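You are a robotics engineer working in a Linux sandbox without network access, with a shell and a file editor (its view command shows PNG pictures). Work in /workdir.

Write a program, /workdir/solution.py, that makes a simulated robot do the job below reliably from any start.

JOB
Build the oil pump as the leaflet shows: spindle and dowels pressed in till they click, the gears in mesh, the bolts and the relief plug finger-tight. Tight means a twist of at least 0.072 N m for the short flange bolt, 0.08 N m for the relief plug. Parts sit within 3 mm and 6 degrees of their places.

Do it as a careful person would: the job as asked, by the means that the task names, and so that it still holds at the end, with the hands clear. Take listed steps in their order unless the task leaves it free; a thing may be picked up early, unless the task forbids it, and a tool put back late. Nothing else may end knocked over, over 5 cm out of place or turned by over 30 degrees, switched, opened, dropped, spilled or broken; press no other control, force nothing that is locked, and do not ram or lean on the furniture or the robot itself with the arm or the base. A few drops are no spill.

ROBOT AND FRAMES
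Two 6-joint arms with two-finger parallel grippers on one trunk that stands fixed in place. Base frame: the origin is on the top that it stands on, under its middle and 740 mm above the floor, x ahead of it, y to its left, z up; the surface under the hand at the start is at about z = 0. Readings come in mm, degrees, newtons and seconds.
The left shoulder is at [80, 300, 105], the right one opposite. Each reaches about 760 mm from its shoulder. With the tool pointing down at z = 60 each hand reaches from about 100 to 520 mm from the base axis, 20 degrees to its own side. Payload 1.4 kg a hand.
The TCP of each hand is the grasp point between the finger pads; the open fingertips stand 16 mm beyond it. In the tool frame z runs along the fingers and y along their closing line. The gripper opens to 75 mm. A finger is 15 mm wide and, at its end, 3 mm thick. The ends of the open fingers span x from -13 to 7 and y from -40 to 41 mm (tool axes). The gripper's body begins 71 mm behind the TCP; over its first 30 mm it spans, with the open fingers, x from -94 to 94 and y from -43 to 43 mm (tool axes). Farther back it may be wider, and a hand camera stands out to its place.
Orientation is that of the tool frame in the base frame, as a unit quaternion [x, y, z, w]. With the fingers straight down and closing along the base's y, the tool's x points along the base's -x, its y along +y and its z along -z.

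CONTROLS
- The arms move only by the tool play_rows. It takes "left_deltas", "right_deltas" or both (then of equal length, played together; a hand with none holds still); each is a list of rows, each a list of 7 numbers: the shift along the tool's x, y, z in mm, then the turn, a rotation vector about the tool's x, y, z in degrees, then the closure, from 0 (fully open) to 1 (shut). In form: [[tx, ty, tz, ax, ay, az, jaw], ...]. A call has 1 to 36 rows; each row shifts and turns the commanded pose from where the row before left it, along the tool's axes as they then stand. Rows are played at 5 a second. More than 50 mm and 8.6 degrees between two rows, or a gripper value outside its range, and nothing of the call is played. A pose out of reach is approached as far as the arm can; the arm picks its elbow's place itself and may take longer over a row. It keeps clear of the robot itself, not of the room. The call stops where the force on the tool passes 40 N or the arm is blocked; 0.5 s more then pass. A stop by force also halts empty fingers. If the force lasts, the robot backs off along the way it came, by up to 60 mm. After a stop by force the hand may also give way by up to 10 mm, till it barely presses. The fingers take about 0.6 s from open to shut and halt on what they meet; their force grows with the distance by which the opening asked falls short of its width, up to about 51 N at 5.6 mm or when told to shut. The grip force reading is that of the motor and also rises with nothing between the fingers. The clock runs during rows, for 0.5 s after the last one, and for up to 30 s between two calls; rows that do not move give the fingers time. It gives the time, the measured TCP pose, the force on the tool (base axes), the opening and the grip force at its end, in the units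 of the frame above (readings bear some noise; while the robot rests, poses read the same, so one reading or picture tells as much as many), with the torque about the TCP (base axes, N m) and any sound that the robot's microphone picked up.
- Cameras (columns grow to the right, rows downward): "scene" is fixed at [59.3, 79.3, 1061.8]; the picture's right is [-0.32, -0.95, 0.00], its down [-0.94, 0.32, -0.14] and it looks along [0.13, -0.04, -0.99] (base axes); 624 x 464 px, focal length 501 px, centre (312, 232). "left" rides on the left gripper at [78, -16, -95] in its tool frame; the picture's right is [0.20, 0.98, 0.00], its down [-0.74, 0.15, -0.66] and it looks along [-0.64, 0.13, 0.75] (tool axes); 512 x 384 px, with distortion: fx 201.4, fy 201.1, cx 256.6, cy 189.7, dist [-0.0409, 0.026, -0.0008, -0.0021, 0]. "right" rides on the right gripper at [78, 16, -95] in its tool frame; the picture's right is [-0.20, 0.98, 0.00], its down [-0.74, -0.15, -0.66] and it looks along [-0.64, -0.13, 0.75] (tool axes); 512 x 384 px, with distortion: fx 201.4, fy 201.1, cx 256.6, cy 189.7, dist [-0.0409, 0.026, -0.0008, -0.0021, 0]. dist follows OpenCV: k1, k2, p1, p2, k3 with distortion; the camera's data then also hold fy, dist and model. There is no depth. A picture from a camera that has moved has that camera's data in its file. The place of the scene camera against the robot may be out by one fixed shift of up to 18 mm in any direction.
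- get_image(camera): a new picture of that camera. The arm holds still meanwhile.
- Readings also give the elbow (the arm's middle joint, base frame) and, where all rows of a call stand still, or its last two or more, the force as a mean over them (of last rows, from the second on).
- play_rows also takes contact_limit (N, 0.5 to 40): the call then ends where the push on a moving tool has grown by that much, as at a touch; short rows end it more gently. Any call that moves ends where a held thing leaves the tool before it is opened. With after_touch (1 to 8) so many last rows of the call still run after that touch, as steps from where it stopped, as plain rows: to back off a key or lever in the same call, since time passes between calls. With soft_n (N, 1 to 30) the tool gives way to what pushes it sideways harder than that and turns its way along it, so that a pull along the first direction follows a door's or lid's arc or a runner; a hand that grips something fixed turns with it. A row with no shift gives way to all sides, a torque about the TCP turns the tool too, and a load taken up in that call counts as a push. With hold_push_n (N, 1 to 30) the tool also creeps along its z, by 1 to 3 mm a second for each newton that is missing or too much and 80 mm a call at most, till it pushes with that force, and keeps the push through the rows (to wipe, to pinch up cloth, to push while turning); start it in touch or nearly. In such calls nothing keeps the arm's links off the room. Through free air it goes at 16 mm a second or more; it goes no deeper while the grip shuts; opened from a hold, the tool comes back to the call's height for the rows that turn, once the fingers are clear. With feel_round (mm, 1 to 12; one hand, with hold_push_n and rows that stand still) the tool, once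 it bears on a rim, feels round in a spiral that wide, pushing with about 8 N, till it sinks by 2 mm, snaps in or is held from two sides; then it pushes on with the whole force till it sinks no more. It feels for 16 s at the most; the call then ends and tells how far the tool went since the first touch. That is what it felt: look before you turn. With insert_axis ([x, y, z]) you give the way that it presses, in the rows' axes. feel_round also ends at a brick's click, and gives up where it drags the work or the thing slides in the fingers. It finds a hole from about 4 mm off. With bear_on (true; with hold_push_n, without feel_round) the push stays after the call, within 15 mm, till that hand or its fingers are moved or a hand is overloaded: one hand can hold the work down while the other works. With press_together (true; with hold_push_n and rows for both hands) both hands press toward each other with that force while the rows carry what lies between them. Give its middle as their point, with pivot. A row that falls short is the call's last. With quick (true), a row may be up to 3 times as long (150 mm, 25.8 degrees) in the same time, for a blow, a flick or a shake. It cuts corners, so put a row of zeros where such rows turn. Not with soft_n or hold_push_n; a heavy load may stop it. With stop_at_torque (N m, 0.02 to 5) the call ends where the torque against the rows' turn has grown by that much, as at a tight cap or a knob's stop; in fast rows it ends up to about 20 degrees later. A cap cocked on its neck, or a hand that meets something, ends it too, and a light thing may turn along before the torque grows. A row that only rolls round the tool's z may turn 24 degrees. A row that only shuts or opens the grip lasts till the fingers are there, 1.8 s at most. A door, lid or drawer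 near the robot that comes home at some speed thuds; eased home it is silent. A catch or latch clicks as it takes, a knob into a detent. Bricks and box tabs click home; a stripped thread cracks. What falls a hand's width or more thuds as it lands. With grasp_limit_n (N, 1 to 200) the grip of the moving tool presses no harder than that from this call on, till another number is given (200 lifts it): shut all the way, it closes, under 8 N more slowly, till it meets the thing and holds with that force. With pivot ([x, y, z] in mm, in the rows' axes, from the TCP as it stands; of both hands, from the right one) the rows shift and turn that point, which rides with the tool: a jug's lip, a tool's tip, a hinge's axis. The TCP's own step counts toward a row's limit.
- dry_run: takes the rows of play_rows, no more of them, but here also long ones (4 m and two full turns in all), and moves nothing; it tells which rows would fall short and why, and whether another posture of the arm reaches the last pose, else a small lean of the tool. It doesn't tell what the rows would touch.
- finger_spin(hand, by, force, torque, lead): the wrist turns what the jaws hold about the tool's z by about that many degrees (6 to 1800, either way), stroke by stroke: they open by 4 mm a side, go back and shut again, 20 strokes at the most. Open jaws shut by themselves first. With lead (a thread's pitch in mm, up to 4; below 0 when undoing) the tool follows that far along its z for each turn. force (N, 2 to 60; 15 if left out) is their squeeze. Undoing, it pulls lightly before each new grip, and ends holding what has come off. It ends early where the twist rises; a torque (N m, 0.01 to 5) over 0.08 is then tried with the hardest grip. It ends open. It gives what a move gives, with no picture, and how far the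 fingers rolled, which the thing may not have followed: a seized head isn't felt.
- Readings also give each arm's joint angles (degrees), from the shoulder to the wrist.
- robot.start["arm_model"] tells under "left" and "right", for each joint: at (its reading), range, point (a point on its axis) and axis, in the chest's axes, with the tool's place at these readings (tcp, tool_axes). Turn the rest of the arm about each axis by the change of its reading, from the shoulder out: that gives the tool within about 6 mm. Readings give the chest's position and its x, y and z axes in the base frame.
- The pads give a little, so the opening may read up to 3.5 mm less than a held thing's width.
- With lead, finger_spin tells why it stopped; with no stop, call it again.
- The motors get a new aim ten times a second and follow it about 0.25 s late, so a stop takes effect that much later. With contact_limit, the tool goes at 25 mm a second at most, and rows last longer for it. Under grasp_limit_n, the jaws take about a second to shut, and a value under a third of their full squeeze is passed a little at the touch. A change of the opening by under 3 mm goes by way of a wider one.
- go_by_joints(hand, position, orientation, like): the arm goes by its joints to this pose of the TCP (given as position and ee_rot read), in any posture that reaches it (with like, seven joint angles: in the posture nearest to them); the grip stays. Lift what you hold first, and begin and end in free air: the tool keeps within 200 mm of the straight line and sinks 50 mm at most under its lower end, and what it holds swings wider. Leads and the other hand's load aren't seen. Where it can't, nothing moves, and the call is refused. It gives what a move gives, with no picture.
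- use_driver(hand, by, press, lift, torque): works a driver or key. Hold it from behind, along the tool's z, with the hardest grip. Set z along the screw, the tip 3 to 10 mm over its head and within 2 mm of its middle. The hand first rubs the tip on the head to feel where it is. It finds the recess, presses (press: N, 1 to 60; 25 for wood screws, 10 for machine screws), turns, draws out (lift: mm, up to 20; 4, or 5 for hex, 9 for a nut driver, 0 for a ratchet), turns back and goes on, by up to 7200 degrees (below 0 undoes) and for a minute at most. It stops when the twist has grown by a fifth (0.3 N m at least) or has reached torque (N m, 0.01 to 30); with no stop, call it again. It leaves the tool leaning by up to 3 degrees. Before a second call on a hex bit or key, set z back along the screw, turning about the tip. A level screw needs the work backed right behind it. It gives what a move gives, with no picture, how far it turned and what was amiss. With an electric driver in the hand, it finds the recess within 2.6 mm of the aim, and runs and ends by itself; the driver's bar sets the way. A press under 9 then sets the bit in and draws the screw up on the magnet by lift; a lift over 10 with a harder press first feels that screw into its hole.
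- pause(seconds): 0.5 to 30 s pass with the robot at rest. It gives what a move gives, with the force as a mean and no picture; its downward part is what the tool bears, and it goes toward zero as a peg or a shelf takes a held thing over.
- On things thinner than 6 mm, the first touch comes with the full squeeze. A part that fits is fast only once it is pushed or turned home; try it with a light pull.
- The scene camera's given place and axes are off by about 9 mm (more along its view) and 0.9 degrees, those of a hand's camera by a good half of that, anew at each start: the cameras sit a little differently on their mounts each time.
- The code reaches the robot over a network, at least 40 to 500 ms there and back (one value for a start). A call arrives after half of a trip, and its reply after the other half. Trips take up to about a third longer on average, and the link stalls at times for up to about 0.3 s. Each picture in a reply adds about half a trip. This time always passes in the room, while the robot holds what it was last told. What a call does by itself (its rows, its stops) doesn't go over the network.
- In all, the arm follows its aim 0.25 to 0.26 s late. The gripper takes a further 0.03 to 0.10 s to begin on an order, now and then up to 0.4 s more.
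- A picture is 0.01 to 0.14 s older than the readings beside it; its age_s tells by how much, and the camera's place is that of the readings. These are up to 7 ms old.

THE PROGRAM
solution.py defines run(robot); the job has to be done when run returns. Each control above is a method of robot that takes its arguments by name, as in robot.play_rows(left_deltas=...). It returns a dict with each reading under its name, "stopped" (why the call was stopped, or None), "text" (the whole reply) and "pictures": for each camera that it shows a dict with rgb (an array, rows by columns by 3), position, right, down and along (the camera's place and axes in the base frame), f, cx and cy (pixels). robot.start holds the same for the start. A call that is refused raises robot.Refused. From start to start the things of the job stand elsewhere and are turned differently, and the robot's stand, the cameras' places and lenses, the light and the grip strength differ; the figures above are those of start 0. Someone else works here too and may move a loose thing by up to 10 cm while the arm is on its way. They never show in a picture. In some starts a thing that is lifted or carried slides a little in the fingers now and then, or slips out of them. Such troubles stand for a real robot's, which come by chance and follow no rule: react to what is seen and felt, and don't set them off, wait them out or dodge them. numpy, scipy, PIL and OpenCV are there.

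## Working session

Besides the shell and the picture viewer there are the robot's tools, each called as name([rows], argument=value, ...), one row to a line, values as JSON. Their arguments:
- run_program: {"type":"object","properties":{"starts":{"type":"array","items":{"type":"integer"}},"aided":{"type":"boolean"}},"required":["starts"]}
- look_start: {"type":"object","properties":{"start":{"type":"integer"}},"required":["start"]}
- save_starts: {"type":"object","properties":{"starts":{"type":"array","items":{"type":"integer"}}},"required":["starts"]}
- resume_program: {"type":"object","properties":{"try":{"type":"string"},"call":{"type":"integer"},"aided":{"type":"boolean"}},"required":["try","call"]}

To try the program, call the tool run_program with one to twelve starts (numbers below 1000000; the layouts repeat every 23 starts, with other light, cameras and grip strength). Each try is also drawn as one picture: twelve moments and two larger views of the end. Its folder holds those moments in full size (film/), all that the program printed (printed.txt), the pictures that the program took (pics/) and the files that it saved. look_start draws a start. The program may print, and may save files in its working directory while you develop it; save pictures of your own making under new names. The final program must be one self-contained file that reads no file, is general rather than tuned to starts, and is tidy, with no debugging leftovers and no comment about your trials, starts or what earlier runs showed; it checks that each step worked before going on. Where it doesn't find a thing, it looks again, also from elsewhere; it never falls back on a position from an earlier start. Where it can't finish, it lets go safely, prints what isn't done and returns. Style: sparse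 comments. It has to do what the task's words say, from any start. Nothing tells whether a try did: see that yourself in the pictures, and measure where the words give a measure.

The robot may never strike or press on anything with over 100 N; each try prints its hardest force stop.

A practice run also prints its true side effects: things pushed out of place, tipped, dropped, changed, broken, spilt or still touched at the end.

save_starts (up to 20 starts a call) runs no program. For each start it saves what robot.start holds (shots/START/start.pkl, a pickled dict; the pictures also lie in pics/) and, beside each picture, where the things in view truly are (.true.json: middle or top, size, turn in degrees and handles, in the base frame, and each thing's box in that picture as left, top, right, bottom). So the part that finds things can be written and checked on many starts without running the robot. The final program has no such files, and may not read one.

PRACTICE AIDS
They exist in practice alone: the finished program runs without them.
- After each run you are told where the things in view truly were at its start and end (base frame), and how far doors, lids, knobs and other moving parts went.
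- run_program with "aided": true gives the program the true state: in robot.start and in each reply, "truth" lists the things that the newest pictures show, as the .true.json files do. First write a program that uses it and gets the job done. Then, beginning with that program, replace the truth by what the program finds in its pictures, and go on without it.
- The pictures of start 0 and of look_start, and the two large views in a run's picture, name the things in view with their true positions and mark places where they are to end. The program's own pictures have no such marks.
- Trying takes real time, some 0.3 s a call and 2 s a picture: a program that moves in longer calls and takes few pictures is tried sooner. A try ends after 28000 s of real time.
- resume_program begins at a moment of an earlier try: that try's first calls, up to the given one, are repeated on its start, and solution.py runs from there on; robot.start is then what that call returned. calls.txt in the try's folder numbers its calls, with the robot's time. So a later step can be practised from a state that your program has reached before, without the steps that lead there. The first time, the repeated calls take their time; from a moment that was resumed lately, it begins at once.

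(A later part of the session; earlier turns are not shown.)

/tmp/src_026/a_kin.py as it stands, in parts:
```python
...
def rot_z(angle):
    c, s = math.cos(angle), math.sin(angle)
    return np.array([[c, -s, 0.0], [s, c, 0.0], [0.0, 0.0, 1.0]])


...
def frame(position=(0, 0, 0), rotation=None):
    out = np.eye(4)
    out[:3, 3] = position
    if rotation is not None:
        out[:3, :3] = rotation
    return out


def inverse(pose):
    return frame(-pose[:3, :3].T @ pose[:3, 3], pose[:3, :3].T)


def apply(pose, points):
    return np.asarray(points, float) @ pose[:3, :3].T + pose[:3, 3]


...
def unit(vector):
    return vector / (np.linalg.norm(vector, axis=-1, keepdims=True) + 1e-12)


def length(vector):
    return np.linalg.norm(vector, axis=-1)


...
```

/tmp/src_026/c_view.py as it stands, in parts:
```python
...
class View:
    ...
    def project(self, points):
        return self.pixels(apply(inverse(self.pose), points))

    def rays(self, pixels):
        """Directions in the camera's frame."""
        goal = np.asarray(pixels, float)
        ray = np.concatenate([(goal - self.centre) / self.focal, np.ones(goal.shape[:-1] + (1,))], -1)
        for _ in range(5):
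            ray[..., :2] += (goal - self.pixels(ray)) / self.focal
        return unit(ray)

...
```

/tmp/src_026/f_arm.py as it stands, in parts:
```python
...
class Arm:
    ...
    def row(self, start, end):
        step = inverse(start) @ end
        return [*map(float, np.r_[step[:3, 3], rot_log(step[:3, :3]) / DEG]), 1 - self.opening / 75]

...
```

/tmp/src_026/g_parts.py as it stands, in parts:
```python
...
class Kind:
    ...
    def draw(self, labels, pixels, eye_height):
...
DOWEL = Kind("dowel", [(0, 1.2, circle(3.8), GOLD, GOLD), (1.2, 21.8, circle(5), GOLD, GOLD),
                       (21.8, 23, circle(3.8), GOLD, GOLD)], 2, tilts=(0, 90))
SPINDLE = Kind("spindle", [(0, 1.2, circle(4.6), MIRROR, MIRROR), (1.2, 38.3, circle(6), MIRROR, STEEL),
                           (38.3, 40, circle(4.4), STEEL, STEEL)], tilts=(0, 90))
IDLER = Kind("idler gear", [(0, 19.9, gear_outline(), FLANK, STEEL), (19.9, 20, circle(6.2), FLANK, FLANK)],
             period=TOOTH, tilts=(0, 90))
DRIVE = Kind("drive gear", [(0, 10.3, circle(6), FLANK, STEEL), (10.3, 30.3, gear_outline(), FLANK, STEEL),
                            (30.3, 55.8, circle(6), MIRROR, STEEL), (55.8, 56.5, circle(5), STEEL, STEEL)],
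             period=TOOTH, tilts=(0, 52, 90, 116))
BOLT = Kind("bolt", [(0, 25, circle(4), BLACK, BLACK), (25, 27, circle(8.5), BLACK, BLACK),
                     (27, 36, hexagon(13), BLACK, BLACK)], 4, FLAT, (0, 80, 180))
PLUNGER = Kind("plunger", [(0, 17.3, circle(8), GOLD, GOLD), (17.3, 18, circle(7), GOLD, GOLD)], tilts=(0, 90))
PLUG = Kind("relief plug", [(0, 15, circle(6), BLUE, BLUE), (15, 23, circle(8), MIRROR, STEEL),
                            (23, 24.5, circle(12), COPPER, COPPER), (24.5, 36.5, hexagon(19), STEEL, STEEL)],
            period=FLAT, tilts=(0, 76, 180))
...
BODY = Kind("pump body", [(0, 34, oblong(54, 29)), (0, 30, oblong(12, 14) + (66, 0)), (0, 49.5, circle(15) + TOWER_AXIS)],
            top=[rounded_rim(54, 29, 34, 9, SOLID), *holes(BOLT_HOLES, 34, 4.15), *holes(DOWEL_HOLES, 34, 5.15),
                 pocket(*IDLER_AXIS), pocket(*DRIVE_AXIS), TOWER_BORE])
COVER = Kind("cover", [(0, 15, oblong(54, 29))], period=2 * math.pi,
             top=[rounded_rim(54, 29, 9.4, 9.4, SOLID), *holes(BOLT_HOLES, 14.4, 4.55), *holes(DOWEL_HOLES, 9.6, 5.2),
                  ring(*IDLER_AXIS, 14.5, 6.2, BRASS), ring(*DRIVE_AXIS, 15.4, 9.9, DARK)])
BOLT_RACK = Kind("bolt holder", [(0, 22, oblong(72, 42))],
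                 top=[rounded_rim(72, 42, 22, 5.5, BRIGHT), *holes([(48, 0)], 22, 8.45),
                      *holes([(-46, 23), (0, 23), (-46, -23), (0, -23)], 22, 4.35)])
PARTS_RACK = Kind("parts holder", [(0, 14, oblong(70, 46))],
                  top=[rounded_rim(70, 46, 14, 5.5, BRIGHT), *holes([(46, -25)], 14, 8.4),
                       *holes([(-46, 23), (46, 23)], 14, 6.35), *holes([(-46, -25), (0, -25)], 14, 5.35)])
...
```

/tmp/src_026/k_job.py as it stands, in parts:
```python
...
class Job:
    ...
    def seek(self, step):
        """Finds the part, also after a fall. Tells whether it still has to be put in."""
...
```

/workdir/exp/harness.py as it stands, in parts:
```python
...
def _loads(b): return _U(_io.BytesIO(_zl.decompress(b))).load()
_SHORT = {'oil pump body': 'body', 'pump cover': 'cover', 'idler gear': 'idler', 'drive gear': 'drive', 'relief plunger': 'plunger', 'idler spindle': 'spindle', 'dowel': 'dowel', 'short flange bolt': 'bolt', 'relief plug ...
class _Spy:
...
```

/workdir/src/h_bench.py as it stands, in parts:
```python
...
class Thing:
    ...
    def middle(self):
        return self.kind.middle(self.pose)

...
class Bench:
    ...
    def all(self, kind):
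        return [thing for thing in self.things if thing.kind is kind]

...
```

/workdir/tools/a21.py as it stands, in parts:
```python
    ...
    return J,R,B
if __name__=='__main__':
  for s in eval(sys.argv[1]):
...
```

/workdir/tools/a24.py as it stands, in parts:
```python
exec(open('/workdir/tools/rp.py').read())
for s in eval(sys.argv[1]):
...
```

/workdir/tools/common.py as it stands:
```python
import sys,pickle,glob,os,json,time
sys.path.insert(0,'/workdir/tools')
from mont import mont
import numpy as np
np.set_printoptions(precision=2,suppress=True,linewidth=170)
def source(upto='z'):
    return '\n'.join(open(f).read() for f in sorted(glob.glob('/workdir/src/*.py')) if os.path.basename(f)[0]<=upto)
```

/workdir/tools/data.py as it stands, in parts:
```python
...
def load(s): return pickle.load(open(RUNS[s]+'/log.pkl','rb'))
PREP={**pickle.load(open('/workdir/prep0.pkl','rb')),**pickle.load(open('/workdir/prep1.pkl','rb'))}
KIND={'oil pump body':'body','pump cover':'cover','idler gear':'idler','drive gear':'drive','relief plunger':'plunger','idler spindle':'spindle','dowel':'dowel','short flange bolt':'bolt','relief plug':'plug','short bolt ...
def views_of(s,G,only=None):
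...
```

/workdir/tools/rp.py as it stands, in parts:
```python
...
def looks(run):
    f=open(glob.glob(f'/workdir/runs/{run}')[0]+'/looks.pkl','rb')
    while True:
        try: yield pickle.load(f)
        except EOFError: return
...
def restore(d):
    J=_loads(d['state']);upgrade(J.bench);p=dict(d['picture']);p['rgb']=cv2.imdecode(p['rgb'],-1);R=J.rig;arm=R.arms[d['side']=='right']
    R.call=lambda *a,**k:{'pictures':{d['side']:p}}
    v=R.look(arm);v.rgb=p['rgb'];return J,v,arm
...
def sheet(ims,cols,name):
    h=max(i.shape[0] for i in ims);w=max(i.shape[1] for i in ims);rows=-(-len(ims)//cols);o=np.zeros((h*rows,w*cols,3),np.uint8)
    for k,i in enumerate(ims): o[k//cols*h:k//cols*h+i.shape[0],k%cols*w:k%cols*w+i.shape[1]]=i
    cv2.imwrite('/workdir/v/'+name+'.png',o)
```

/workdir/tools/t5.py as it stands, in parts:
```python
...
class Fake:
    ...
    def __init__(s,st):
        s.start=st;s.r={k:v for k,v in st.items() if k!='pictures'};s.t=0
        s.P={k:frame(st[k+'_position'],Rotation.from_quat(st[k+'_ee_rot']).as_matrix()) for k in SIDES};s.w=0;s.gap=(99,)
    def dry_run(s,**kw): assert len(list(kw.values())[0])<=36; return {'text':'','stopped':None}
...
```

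```bash
cd /workdir/tools && export OMP_NUM_THREADS=1; cat > ds.py <<'E'
# dataset access: index(run) -> list of dict(n, off, side, pose, truth, load); fetch(run,n) -> (J,v,arm); gauge(run) truth->my world
exec(open('/workdir/tools/rp.py').read())
import re
TN={'oil pump body':BODY,'pump cover':COVER,'idler gear':IDLER,'drive gear':DRIVE,'relief plunger':PLUNGER,'idler spindle':SPINDLE,'dowel':DOWEL,'short flange bolt':BOLT,'relief plug':PLUG,'short bolt holder':BOLT_RACK,'pump parts holder':PARTS_RACK}
@functools.cache
def index(run):
    p=f'/tmp/ix_{run}.pkl'
    if not os.path.exists(p):
        f=open(f'/workdir/runs/{run}/looks.pkl','rb');out={}
        while True:
            off=f.tell()
            try: d=pickle.load(f)
            except EOFError: break
            q=d['picture'];out[d['n']]=dict(off=off,side=d['side'],truth=d['truth'] or [],pose=frame(q['position'],np.column_stack([q['right'],q['down'],q['along']])))
        pickle.dump(out,open(p,'wb'))
    return pickle.load(open(p,'rb'))
def fetch(run,n):
    f=open(f'/workdir/runs/{run}/looks.pkl','rb');f.seek(index(run)[n]['off']);J,v,a=restore(pickle.load(f));v.n=n;v.truth=index(run)[n]['truth'];return J,v,a
@functools.cache
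def gauge(run):
    st=glob.glob(f'/workdir/runs/{run}/state_0_*')[0];B=_loads(open(st,'rb').read()).bench;n0=int(st.split('_')[-1])
    T={(t['name'],*t['centre']):t for n,d in index(run).items() if n<n0 for t in d['truth'] if t['name'] in TN};A=[];Q=[]
    for t in T.values():
        for th in B.all(TN[t['name']]):
            q=apply(th.pose,[19.5,0,0])[:2] if th.kind is BODY else th.middle()[:2]
            if length(q-t['centre'][:2])<28: A.append(t['centre'][:2]);Q.append(q)
    A,Q=np.array(A),np.array(Q);a,b=A-A.mean(0),Q-Q.mean(0);th=np.arctan2((a[:,0]*b[:,1]-a[:,1]*b[:,0]).sum(),(a*b).sum())
    return frame([*Q.mean(0),0],rot_z(th))@frame([*-A.mean(0),0])
def crop(v,P,mm=45,size=150,items=(),text=''):
    c=v.project(P);h=max(8,mm*v.focal[0]/apply(inverse(v.pose),P)[2]);z=size/2/h
    im=cv2.warpAffine(np.ascontiguousarray(v.rgb[...,::-1]),np.array([[z,0,size/2-z*c[0]],[0,z,size/2-z*c[1]]]),(size,size),flags=cv2.INTER_CUBIC)
    for kind,pose,col in items:
        m=np.zeros((size,size),np.uint8);kind.draw(m,(v.project(apply(pose,kind.corners))-c)*z+size/2,(v.pose[:3,3]-pose[:3,3])@pose[:3,2])
        cv2.drawContours(im,cv2.findContours((m>0).astype(np.uint8),cv2.RETR_EXTERNAL,cv2.CHAIN_APPROX_NONE)[0],-1,col,1)
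    cv2.putText(im,text or str(v.n),(2,11),0,.4,(0,0,255),1);return im
ALL=sorted(os.path.basename(p) for r in ('021','024','026','027','028','029') for p in glob.glob(f'/workdir/runs/{r}_*') if os.path.exists(p+'/looks.pkl'))
def lying(kind,low=True):
    """(run, truth entry, [picture numbers sorted by distance])"""
    for run in ALL:
        seen={}
        for n,d in index(run).items():
            for t in d['truth']:
                if TN.get(t['name']) is kind and (t.get('tilt') or 0)>10 and (t['centre'][2]<21)==low:
                    c=apply(inverse(d['pose']),t['centre'])
                    key=next((k for k in seen if length(np.subtract(k,t['centre']))<2.5),tuple(t['centre']))
                    if c[2]>0 and abs(c[0]/c[2])<1.2 and abs(c[1]/c[2])<.9: seen.setdefault(key,(t,[]))[1].append((length(c),n))
        for t,ns in seen.values():
            if len(ns)>=2: yield run,t,[n for _,n in sorted(ns)]
if __name__=='__main__' and sys.argv[0].endswith('ds.py'):
    ims=[];per=int(sys.argv[2])
    for name in sys.argv[1].split(','):
      for run,t,ns in list(lying(globals()[name]))[:int(sys.argv[3])]:
        P=apply(gauge(run),t['centre']);row=[];rays=[]
        for n in ns:
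            r=unit(index(run)[n]['pose'][:3,3]-P)
            if len(row)<per and all(length(r-q)>.3 for q in rays): rays.append(r);row.append(crop(fetch(run,n)[1],P,42,text=run[1:3]+'_'+run[9:]+' %d'%n))
        ims+=row+[np.zeros((9,9,3),np.uint8)]*(per-len(row))
    sheet(ims,per*(9//per),'a')
E
time python3 ds.py DRIVE,PLUG 3 9
```

```text
real	0m5.305s
user	0m3.178s
sys	0m1.365s
```

View /workdir/v/a.png

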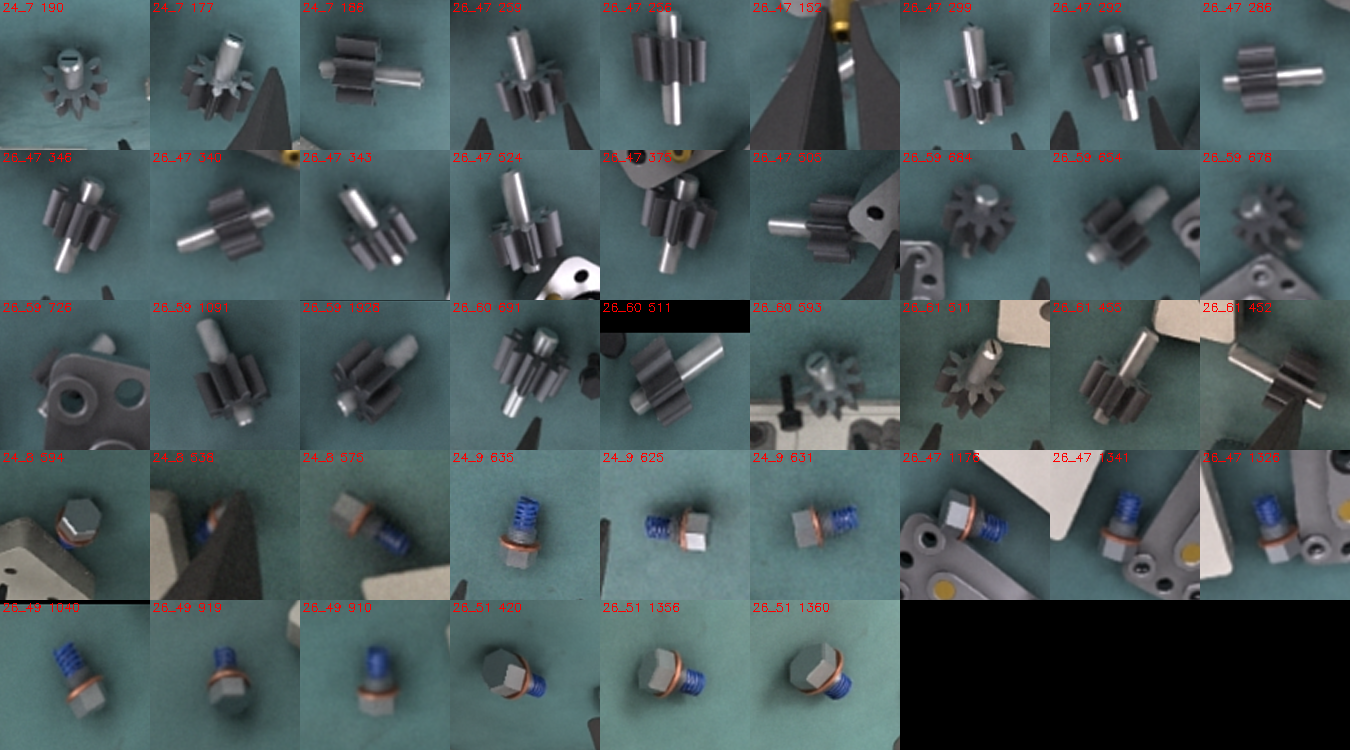

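```bash
cd /workdir; ls; wc -l src/*.py
```

```text
G.pkl
V.npy
exp
layouts.pkl
obs.pkl
obs_gamma.pkl
pics
prep0.pkl
prep1.pkl
runs
shots
solution.py
src
src_024
src_old
start0
tools
v
   140 src/a_kin.py
    93 src/b_room.py
   245 src/c_view.py
    79 src/d_shapes.py
   127 src/e_calib.py
   149 src/f_arm.py
   209 src/g_parts.py
   439 src/h_bench.py
   183 src/i_rig.py
   258 src/j_plan.py
   407 src/k_job.py
  2329 total
```

```bash
cd /workdir; cat src/a_*.py src/b_*.py src/c_*.py
```

```text
import collections
import contextlib
import copy
import functools
import itertools
import math

import cv2
import numpy as np
from scipy import ndimage, optimize
from scipy.spatial.transform import Rotation

DEG = math.pi / 180
UP = np.array([0.0, 0.0, 1.0])
FLIP = np.diag([-1.0, 1.0, -1.0])
HALF_TURN = np.diag([-1.0, -1.0, 1.0, 1.0])
SIDES = ("left", "right")


# ---------------------------------------------------------------- geometry

def rot(vector):
    return cv2.Rodrigues(np.array(vector, float))[0]


def rot_z(angle):
    c, s = math.cos(angle), math.sin(angle)
    return np.array([[c, -s, 0.0], [s, c, 0.0], [0.0, 0.0, 1.0]])


def rot_log(matrix):
    return Rotation.from_matrix(matrix).as_rotvec()


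def frame(position=(0, 0, 0), rotation=None):
    out = np.eye(4)
    out[:3, 3] = position
    if rotation is not None:
        out[:3, :3] = rotation
    return out


def inverse(pose):
    return frame(-pose[:3, :3].T @ pose[:3, 3], pose[:3, :3].T)


def apply(pose, points):
    return np.asarray(points, float) @ pose[:3, :3].T + pose[:3, 3]


def shifted(pose, by):
    return frame(pose[:3, 3] + by, pose[:3, :3])


def twist(six):
    return frame(six[:3], rot(six[3:6]))


def unit(vector):
    return vector / (np.linalg.norm(vector, axis=-1, keepdims=True) + 1e-12)


def length(vector):
    return np.linalg.norm(vector, axis=-1)


def wrap(angle, period=2 * math.pi):
    return (angle + period / 2) % period - period / 2


def heading(pose):
    return math.atan2(pose[1, 0], pose[0, 0])


def hand_down(position, yaw, lean=0.0):
    """Tool pose whose camera looks towards yaw; lean swings the fingers that way."""
    return frame(position, rot_z(yaw) @ rot([0, -lean, 0]) @ FLIP)


# -------------------------------------------------------------- kinematics

BASES = {"left": np.array([60.0, 300.0, 0.0]), "right": np.array([60.0, -300.0, 0.0])}
LINKS = np.array([[0, 0, 105], [20, 0, 0], [0, 0, 264], [-60, 0, 245], [0, 0, 74], [0, 0, 0.0]])
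JOINT_AXES = np.array([[0, 0, 1], [0, 1, 0], [0, 1, 0], [0, 1, 0], [-1, 0, 0], [0, 0, -1.0]])
WRIST_TO_TCP = np.array([44.0, 0.0, 166.3])
TIP = np.array([-2.0, 0.0, 16.0])
JOINT_LOW = np.array([-148, -88, 27, -88, -88, -118]) * DEG
JOINT_HIGH = np.array([148, 118, 175, 88, 88, 118]) * DEG


def joints_from_reading(side, angles):
    sign = 1 if side == "left" else -1
    a = np.array(angles, float)
    return np.array([-sign * a[0], a[1], a[3], a[4], sign * (a[5] - 90), sign * a[6]]) * DEG


def link_frames(side, joints):
    """Frames of the six links and of the tool, for one posture or a stack of them."""
    joints = np.asarray(joints, float)
    pose = np.broadcast_to(frame(BASES[side]), joints.shape[:-1] + (4, 4))
    frames = []
    for k, axis in enumerate(JOINT_AXES):
        main = int(np.argmax(abs(axis)))
        i, j = (main + 1) % 3, (main + 2) % 3
        angle = joints[..., k] * axis[main]
        step = np.broadcast_to(frame(LINKS[k]), pose.shape).copy()
        step[..., i, i] = step[..., j, j] = np.cos(angle)
        step[..., j, i] = np.sin(angle)
        step[..., i, j] = -np.sin(angle)
        pose = pose @ step
        frames.append(pose)
    return np.stack(frames + [pose @ frame(WRIST_TO_TCP)], axis=-3)


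def forward(side, joints):
    return link_frames(side, joints)[..., 6, :, :]


def solve_joints(side, pose):
    """The elbow-up posture for a tool pose, or None beyond the arm's length."""
    wrist = apply(pose, -WRIST_TO_TCP) - BASES[side]
    yaw = math.atan2(wrist[1], wrist[0])
    r = rot_z(-yaw) @ pose[:3, :3] @ FLIP
    pitch = math.atan2(r[0, 2], r[2, 2])
    roll = -math.asin(max(-1.0, min(1.0, r[1, 2])))
    spin = math.atan2(r[1, 0], r[1, 1])
    out = math.hypot(wrist[0], wrist[1]) + 74 * math.sin(pitch) - 20
    up = wrist[2] + 74 * math.cos(pitch) - 105
    upper, fore = 264.0, math.hypot(60, 245)
    cosine = (out * out + up * up - upper * upper - fore * fore) / (2 * upper * fore)
    if abs(cosine) >= 1:
        return None
    bend = math.acos(cosine)
    shoulder = math.atan2(out, up) - math.atan2(fore * math.sin(bend), upper + fore * cosine)
    elbow = bend + math.atan2(60, 245)
    return np.array([yaw, shoulder, elbow, math.pi + pitch - shoulder - elbow, roll, spin])


def joint_margin(joints):
    return float(min(((joints - JOINT_LOW) / [1, 1, 2, 1, 1, 1]).min(), (JOINT_HIGH - joints).min()))


# ---------------------------------------------------- obstacles and routes

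def arm_spheres(side, opening, load=()):
    """Rows of link number, centre in that link's frame and radius."""
    half, off = opening / 2, (-16 if side == "left" else 16)
    rows = [(0, 0, 0, -75, 39), (0, 18, 0, -20, 46)]
    rows += [(1, 0, 0, z, 33) for z in (20, 60, 105, 155, 205)] + [(1, 0, 0, 264, 52), (2, -55, 0, 55, 48)]
    rows += [(2, -60, 0, z, 34) for z in (110, 155, 200)] + [(3, 0, 0, 0, 42), (3, -62, 0, 68, 38)]
    rows += [(6, -44, 0, -166, 36), (6, -44, 0, -125, 36), (6, -44, 0, -95, 40)]
    rows += [(6, 86, off, -103, 19), (6, 55, off, -108, 12), (6, 25, off / 2, -112, 12)]
    for s in (-1, 1):
        rows += [(6, -62, s * 30, -82, 25), (6, -20, s * 30, -80, 22), (6, -55, s * (half + 32), -66, 20),
                 (6, -28, s * (half + 20), -52, 20), (6, -4, s * (half + 13), -54, 14)]
        for z, back, radius in ((14, -9, 2), (6, -15, 2.5), (-4, -22, 3.5), (-16, -32, 5), (-32, -46, 9)):
            rows += [(6, x, s * (half + radius - 0.5), z, radius) for x in np.linspace(back + radius, 6.5 - radius, 3)]
    return np.array(rows + [(6, *sphere) for sphere in load], float)


def sphere_centres(side, joints, spheres):
    frames = link_frames(side, joints)[..., spheres[:, 0].astype(int), :, :]
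    return np.einsum("...ij,...j->...i", frames[..., :3, :3], spheres[:, 1:4]) + frames[..., :3, 3]


def outside(a, b):
    """The distance from the overlap of two shapes at right angles, given those from each."""
    return np.hypot(np.maximum(a, 0), np.maximum(b, 0)) + np.minimum(np.maximum(a, b), 0)


def slab_distance(points, slabs):
    """Each slab is the inverse of its middle's pose and its half sizes with the corners' radius."""
    poses, sizes = (np.array(column) for column in zip(*slabs))
    local = np.tensordot(points, poses[:, :3, :3], (-1, -1)) + poses[:, :3, 3]
    x, y, z = np.moveaxis(abs(local) - sizes[:, :3], -1, 0)
    return outside(outside(x + sizes[:, 3], y + sizes[:, 3]) - sizes[:, 3], z).min(-1)


def sphere_gap(a, radii_a, b, radii_b):
    return (length(a[..., :, None, :] - b[..., None, :, :]) - radii_a[:, None] - radii_b).min((-1, -2))


def leaflet_distance(points, pose):
    """The pose is the middle of the leaflet's foot line, with y pointing behind it."""
    x, y, z = np.moveaxis(apply(inverse(pose), points), -1, 0)
    return outside(abs(x) - 215, np.maximum(0.42 * z - 0.907 * y - 4, z - 270))


class Room:
    """What one arm has to keep clear of."""

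    def __init__(self, model, spheres, other, slabs, leaflet=None, walls=(), floor=0.0):
        self.model, self.spheres, self.other, self.slabs = model, spheres, other, slabs
        self.leaflet, self.walls, self.floor = leaflet, walls, floor

    def clearance(self, joints):
        points, radii = self.model.centres(joints, self.spheres), self.spheres[:, 4]
        trunk, hand, moving = self.spheres[:, 0] <= 1, self.spheres[:, 0] == 6, self.spheres[:, 0] >= 1
        outer = points[..., moving, :]
        gaps = [outer[..., 2] - np.where(radii[moving] < 4, self.floor, max(self.floor, 0)), slab_distance(outer, self.slabs)]
        gaps += [offset - outer[..., :2] @ normal for normal, offset in self.walls]
        if self.leaflet is not None:
            gaps.append(leaflet_distance(outer, self.leaflet))
        own = sphere_gap(points[..., hand, :], radii[hand], points[..., trunk, :], radii[trunk])
        return np.min([(np.min(gaps, 0) - radii[moving]).min(-1), 0.5 * own + 1, 0.6 * sphere_gap(points, radii, *self.other)], 0)

    def passable(self, a, b, margin):
        steps = np.linspace(a, b, 3 + int(abs(b - a).max() / (2.5 * DEG)))
        gaps = self.clearance(steps)
        away = np.minimum(gaps[0] + abs(steps - a).max(1) * 20, gaps[-1] + abs(steps - b).max(1) * 20)
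        return bool((gaps >= np.minimum(margin, away - 2)).all())

    def route(self, start, goal, margin, random):
        """Postures from start to goal with clear straight joint moves between them, or None."""
        if self.passable(start, goal, margin):
            return [start, goal]
        spread = np.array([14, 16, 22, 22, 12, 35]) * DEG
        vias = start + (goal - start) * random.random((500, 1))
        vias += random.normal(size=(500, 6)) * spread * random.uniform(0.3, 1.5, (500, 1))
        vias = np.clip(vias, JOINT_LOW + 5 * DEG, JOINT_HIGH - 4 * DEG)
        vias = vias[(self.clearance(vias) > margin) & (vias[:, 2] > 30 * DEG)]
        vias = vias[np.argsort(length((vias - start) / spread) + length((vias - goal) / spread))][:120]
        first, last = [], []
        for via in vias:
            ends = self.passable(start, via, margin), self.passable(via, goal, margin)
            if all(ends):
                return [start, via, goal]
            first += [via] * ends[0]
            last += [via] * ends[1]
        for a, b in itertools.product(first[:12], last[:12]):
            if self.passable(a, b, margin):
                return [start, a, b, goal]
        return None


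# ---------------------------------------------------------------- pictures

DARK, SOLID, BRASS, BRIGHT, ANY = range(5)  # what lies on the inner side of an edge


def nominal_mount(side):
    position = np.array([78, -16, -94.6] if side == "left" else [78, 16, -95.5])
    along = unit(np.r_[unit(-position[:2]) * 0.6569, 0.7540])
    right = unit(np.cross(UP, -along))
    return frame(position, np.column_stack([right, np.cross(along, right), along]))


class View:
    """One picture with its lens, its read pose and the channels that tell parts from the mat."""

    def __init__(self, camera, picture, opening=0.0):
        self.camera, self.opening = camera, opening
        self.focal = np.array([picture["f"], picture.get("fy", picture["f"])])
        self.centre = np.array([picture["cx"], picture["cy"]]) - 0.5
        self.dist = np.array(picture.get("dist", np.zeros(5)), float)
        axes = np.column_stack([picture["right"], picture["down"], picture["along"]])
        self.pose = self.read_pose = frame(picture["position"], Rotation.from_matrix(axes).as_matrix())
        self.joints, self.arms, self.load = None, {}, None
        if camera in SIDES:
            self.joints = solve_joints(camera, self.read_pose @ inverse(nominal_mount(camera)))
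        light = cv2.GaussianBlur((np.asarray(picture["rgb"], np.float32) / 100) ** 2.2, (0, 0), 0.6)
        rgb = 100 * light ** (1 / 2.2)
        self.size = rgb.shape[1::-1]
        self.free, self.plain = np.ones((2, *rgb.shape[:2]), np.uint8)
        logs = np.log(rgb + 12)
        red, blue, grey = logs[..., 0] - logs[..., 1], logs[..., 2] - logs[..., 1], rgb.mean(2)
        r, b, g = red[::4, ::4], blue[::4, ::4], grey[::4, ::4]
        plain = (abs(b) < 0.3) & (g > 30)
        neutral = np.median(red[345:, 200:310]) if camera in SIDES else np.percentile(r[plain], 88)
        mat = plain & (r < neutral - 0.2)
        mat_red, mat_blue, self.mat_grey = neutral - 0.32, 0.0, 110.0
        if mat.sum() > 100:
            mat_red, mat_blue, self.mat_grey = (float(np.median(c[mat])) for c in (r, b, g))
        self.colour = np.dstack([light.mean(2), 1.5 * (light[..., 0] - light[..., 1]), 0.8 * (light[..., 2] - light[..., 1])])
        self.cues = np.dstack([np.log((self.mat_grey + 12) / (grey + 12)),
                               (red - mat_red) / (neutral - mat_red), mat_blue - blue]).astype(np.float32)

    def pixels(self, points):
        """Pixels of points given in the camera's frame."""
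        depth = np.maximum(points[..., 2], 1.0)
        x, y = np.clip(points[..., 0] / depth, -3, 3), np.clip(points[..., 1] / depth, -3, 3)
        k1, k2, p1, p2, k3 = self.dist
        r2 = x * x + y * y
        gain = 1 + r2 * (k1 + r2 * (k2 + r2 * k3))
        bent = [x * gain + 2 * p1 * x * y + p2 * (r2 + 2 * x * x), y * gain + p1 * (r2 + 2 * y * y) + 2 * p2 * x * y]
        return np.stack(bent, -1) * self.focal + self.centre

    def project(self, points):
        return self.pixels(apply(inverse(self.pose), points))

    def rays(self, pixels):
        """Directions in the camera's frame."""
        goal = np.asarray(pixels, float)
        ray = np.concatenate([(goal - self.centre) / self.focal, np.ones(goal.shape[:-1] + (1,))], -1)
        for _ in range(5):
            ray[..., :2] += (goal - self.pixels(ray)) / self.focal
        return unit(ray)

    def on_plane(self, pixels, height):
        rays, eye = self.rays(pixels) @ self.pose[:3, :3].T, self.pose[:3, 3]
        return eye + rays * (height - eye[2]) / np.minimum(rays[..., 2:], -1e-3)

    def sees(self, pixels, border=3):
        inside = ((pixels > border) & (pixels < np.subtract(self.size, border + 1))).all(-1)
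        at = np.where(inside[..., None], np.rint(pixels), 0).astype(int)
        return inside & (self.free[at[..., 1], at[..., 0]] > 0)


def sample(image, pixels):
    return cv2.remap(image, np.asarray(pixels, np.float32), None, cv2.INTER_LINEAR, borderMode=cv2.BORDER_REPLICATE)


def edge_contrast(inner, outer, kinds):
    """How well the cues on both sides of edges agree with the kinds of those edges; 1 is clear."""
    step = inner - outer
    table = np.array([[5, 0, 0], [0, 3, 0], [0, 0, 3], [-5, 0, 0], [0, 0, 0.0]])
    return np.where(kinds == ANY, length(step * [4, 2.5, 3]), (step * table[kinds]).sum(-1))


def find_edges(view, pixels, normals, kinds, reach):
    """Offsets along the normals to the best matching edges, and how far each can be trusted."""
    steps = np.arange(-reach - 2, reach + 2.01, 0.5)
    line = pixels[:, None] + steps[None, :, None] * normals[:, None]
    colour, cues = sample(view.colour, line), sample(view.cues, line)
    slope = length(colour[:, 5:-1] + colour[:, 4:-2] - colour[:, 2:-4] - colour[:, 1:-5])
    gain = 45 * (colour[:, 4:-4, 0] + 0.03) ** -0.55
    agree = np.clip(edge_contrast(cues[:, 1:-7], cues[:, 7:-1], kinds[:, None]), 0, 1)
    before, here, after = slope[:, :-2], slope[:, 1:-1], slope[:, 2:]
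    steps = steps[4:-4]
    score = np.sqrt(gain * here) * agree * (here >= before) * (here > after) * np.exp(-0.6 * (steps / reach) ** 2)
    at = np.arange(len(pixels)), score.argmax(1)
    bend = np.minimum(before[at] - 2 * here[at] + after[at], -1e-3)
    offset = steps[at[1]] + np.clip(0.25 * (before[at] - after[at]) / bend, -0.3, 0.3)
    trust = np.clip(gain[at] * here[at] / 25, 0, 1) * np.clip(2 * agree[at] - 0.6, 0, 1) * (score[at] > 0)
    return offset, trust


class Edges:
    """Points on the edges of a thing, with their outward normals and kinds."""

    def __init__(self, points, normals, kinds, tangents=None):
        self.points, self.normals = np.asarray(points, float), np.asarray(normals, float)
        self.kinds = np.broadcast_to(kinds, len(self.points))
        self.tangents = np.cross(UP, self.normals) if tangents is None else np.asarray(tangents, float)

    def __add__(self, other):
        return Edges(np.vstack([self.points, other.points]), np.vstack([self.normals, other.normals]),
                     np.r_[self.kinds, other.kinds], np.vstack([self.tangents, other.tangents]))

    def __getitem__(self, keep):
        return Edges(self.points[keep], self.normals[keep], self.kinds[keep], self.tangents[keep])

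    def moved(self, pose):
        return Edges(apply(pose, self.points), self.normals @ pose[:3, :3].T, self.kinds, self.tangents @ pose[:3, :3].T)

    def in_picture(self, view, pose):
        """Pixels and outward picture normals; the pose leads into the camera's frame."""
        nudges = 0.2 * np.stack([0 * self.points, self.tangents, self.normals])
        pixels, ahead, out = view.pixels(apply(pose, self.points + nudges))
        across = unit((ahead - pixels)[:, ::-1] * [1, -1])
        return pixels, across * np.where(((out - pixels) * across).sum(1) < 0, -1, 1)[:, None]


def ring(x, y, z, radius, kind, spacing=1.6):
    angles = np.linspace(0, 2 * math.pi, max(12, int(2 * math.pi * radius / spacing)), endpoint=False)
    normals = np.column_stack([np.cos(angles), np.sin(angles), 0 * angles])
    return Edges([x, y, z] + radius * normals, normals, kind)


def rounded_rim(half_x, half_y, z, corner, kind, spacing=3.0):
    points, normals = [], []
    for k in range(4):
        turn = rot_z(k * math.pi / 2)
        a, b = (half_x, half_y) if k % 2 == 0 else (half_y, half_x)
        for y in np.linspace(corner - b, b - corner, int(2 * (b - corner) / spacing)):
            points.append(turn @ [a, y, z])
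            normals.append(turn[:, 0])
        for angle in np.array([22.5, 45, 67.5]) * DEG:
            normals.append(turn @ [math.cos(angle), math.sin(angle), 0])
            points.append(turn @ [a - corner, b - corner, z] + corner * normals[-1])
    return Edges(points, normals, kind)


def fit_edges(looks, spread, reaches=(5, 3, 2, 1.5), start=None):
    """Moves a thing so that its edges meet those in the pictures.

    Each look is a view, the thing's expected pose in that camera's frame and its edges.
    Gives the move, its information matrix and the share of the edges that was found."""
    move = np.zeros(6) if start is None else np.array(start, float)
    prior = np.linalg.inv(spread) if np.ndim(spread) == 2 else np.diag(1 / np.square(spread))
    information, found = np.zeros((6, 6)), 0.0
    for reach in reaches:
        slopes, offsets, trusts = [], [], []
        for view, pose, edges in looks:
            pose = pose @ twist(move)
            pixels, normals = edges.in_picture(view, pose)
            seen = view.sees(pixels)
            if not seen.any():
                continue
            offset, trust = find_edges(view, pixels[seen], normals[seen], edges.kinds[seen], reach)
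            points = edges.points[seen]
            nudged = view.pixels(apply(pose, points + 0.1 * np.eye(3)[:, None]))
            slope = ((nudged - pixels[seen]) * normals[seen]).sum(-1).T / 0.1
            slopes.append(np.hstack([slope, np.cross(points, slope)]))
            offsets.append(offset)
            trusts.append(trust)
        if sum(map(len, offsets)) < 10:
            return move, np.zeros((6, 6)), 0.0
        slope, offset, trust = np.vstack(slopes), np.concatenate(offsets), np.concatenate(trusts)
        step = np.zeros(6)
        for scale in (reach, 0.6 * reach, 0.35 * reach, 0.3 * reach):
            weight = trust / (1 + ((offset - slope @ step) / scale) ** 2) ** 1.5
            information = slope.T @ (slope * weight[:, None])
            step = np.linalg.solve(information + prior, slope.T @ (weight * offset) - prior @ move)
        total = twist(move) @ twist(step)
        move = np.r_[total[:3, 3], rot_log(total[:3, :3])]
        found = float(np.mean((trust > 0.2) & (abs(offset - slope @ step) < 0.7)))
    return move, information, found


def best_shift(view, pixels, normals, kinds, span, stride=1.5):
    """The shift of projected edges in the picture at which they fit best, and its score."""
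    steps = np.arange(-span, span + 0.1, stride)
    shifts = np.stack(np.meshgrid(steps, steps), -1).reshape(-1, 1, 2)
    pick = slice(None, None, 1 + len(pixels) // 160)
    at, out = pixels[pick] + shifts, 1.5 * normals[pick]
    agree = np.clip(edge_contrast(sample(view.cues, at - out), sample(view.cues, at + out), kinds[pick]), -0.5, 1)
    score = np.where(view.sees(at), agree, 0.2).mean(1)
    best = np.argmax(score - 0.05 * (length(shifts[:, 0]) / span) ** 2)
    return shifts[best, 0], float(score[best])


def move_for_shift(view, pose, points, shift, spread):
    """The most likely move of a thing that shifts its picture by so many pixels."""
    points = points[::1 + len(points) // 20]
    base = view.pixels(apply(pose, points))
    slope = np.column_stack([(view.pixels(apply(pose @ twist(e), points)) - base).ravel() for e in 1e-3 * np.eye(6)]) / 1e-3
    prior = np.linalg.inv(spread) if np.ndim(spread) == 2 else np.diag(1 / np.square(spread))
    weight = 1 / (len(points) * (0.5 + 0.08 * length(shift)) ** 2)
    return np.linalg.solve(weight * slope.T @ slope + prior, weight * slope.T @ np.tile(shift, len(points)))


def ground_grid(low, high, cell):
    x, y = np.meshgrid(np.arange(low[0], high[0], cell), np.arange(low[1], high[1], cell), indexing="ij")
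    return np.stack([x, y, 0 * x], -1)


def search(view, edges, low, high, cell=2.0, yaws=np.arange(0, 360, 4) * DEG):
    """The pose on the bench, between two corners, at which edges fit a picture best, and its score."""
    edges = edges[::1 + len(edges.points) // 110]
    rim = int(length(edges.points[:, :2]).max() / cell) + 1
    grid = ground_grid(np.subtract(low, rim * cell), np.add(high, rim * cell), cell)
    rows, columns = np.subtract(grid.shape[:2], 2 * rim)

    @functools.cache
    def level(height):
        pixels = view.project(grid + height * UP).astype(np.float32)
        return pixels, np.gradient(pixels, axis=(0, 1)), view.sees(pixels)

    @functools.cache
    def agreement(height, kind, eighth):
        pixels, (per_x, per_y), seen = level(height)
        out = 1.25 * (math.cos(eighth * math.pi / 4) * per_x + math.sin(eighth * math.pi / 4) * per_y)
        contrast = edge_contrast(sample(view.cues, pixels - out), sample(view.cues, pixels + out), kind)
        return np.where(seen, np.clip(contrast, -0.5, 1), 0.15).astype(np.float32)

    best = (None, -1.0)
    for yaw in yaws:
        turned = edges.moved(frame(rotation=rot_z(yaw)))
        eighths = np.rint(np.arctan2(turned.normals[:, 1], turned.normals[:, 0]) * 4 / math.pi) % 8
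        cells = np.rint(turned.points[:, :2] / cell).astype(int) + rim
        total = np.zeros((rows, columns), np.float32)
        for (i, j), height, kind, eighth in zip(cells, 3 * np.rint(turned.points[:, 2] / 3), edges.kinds, eighths):
            total += agreement(height, kind, eighth)[i:i + rows, j:j + columns]
        i, j = np.unravel_index(total.argmax(), total.shape)
        if total[i, j] / len(cells) > best[1]:
            best = frame(grid[i + rim, j + rim], rot_z(yaw)), total[i, j] / len(cells)
    return best
```

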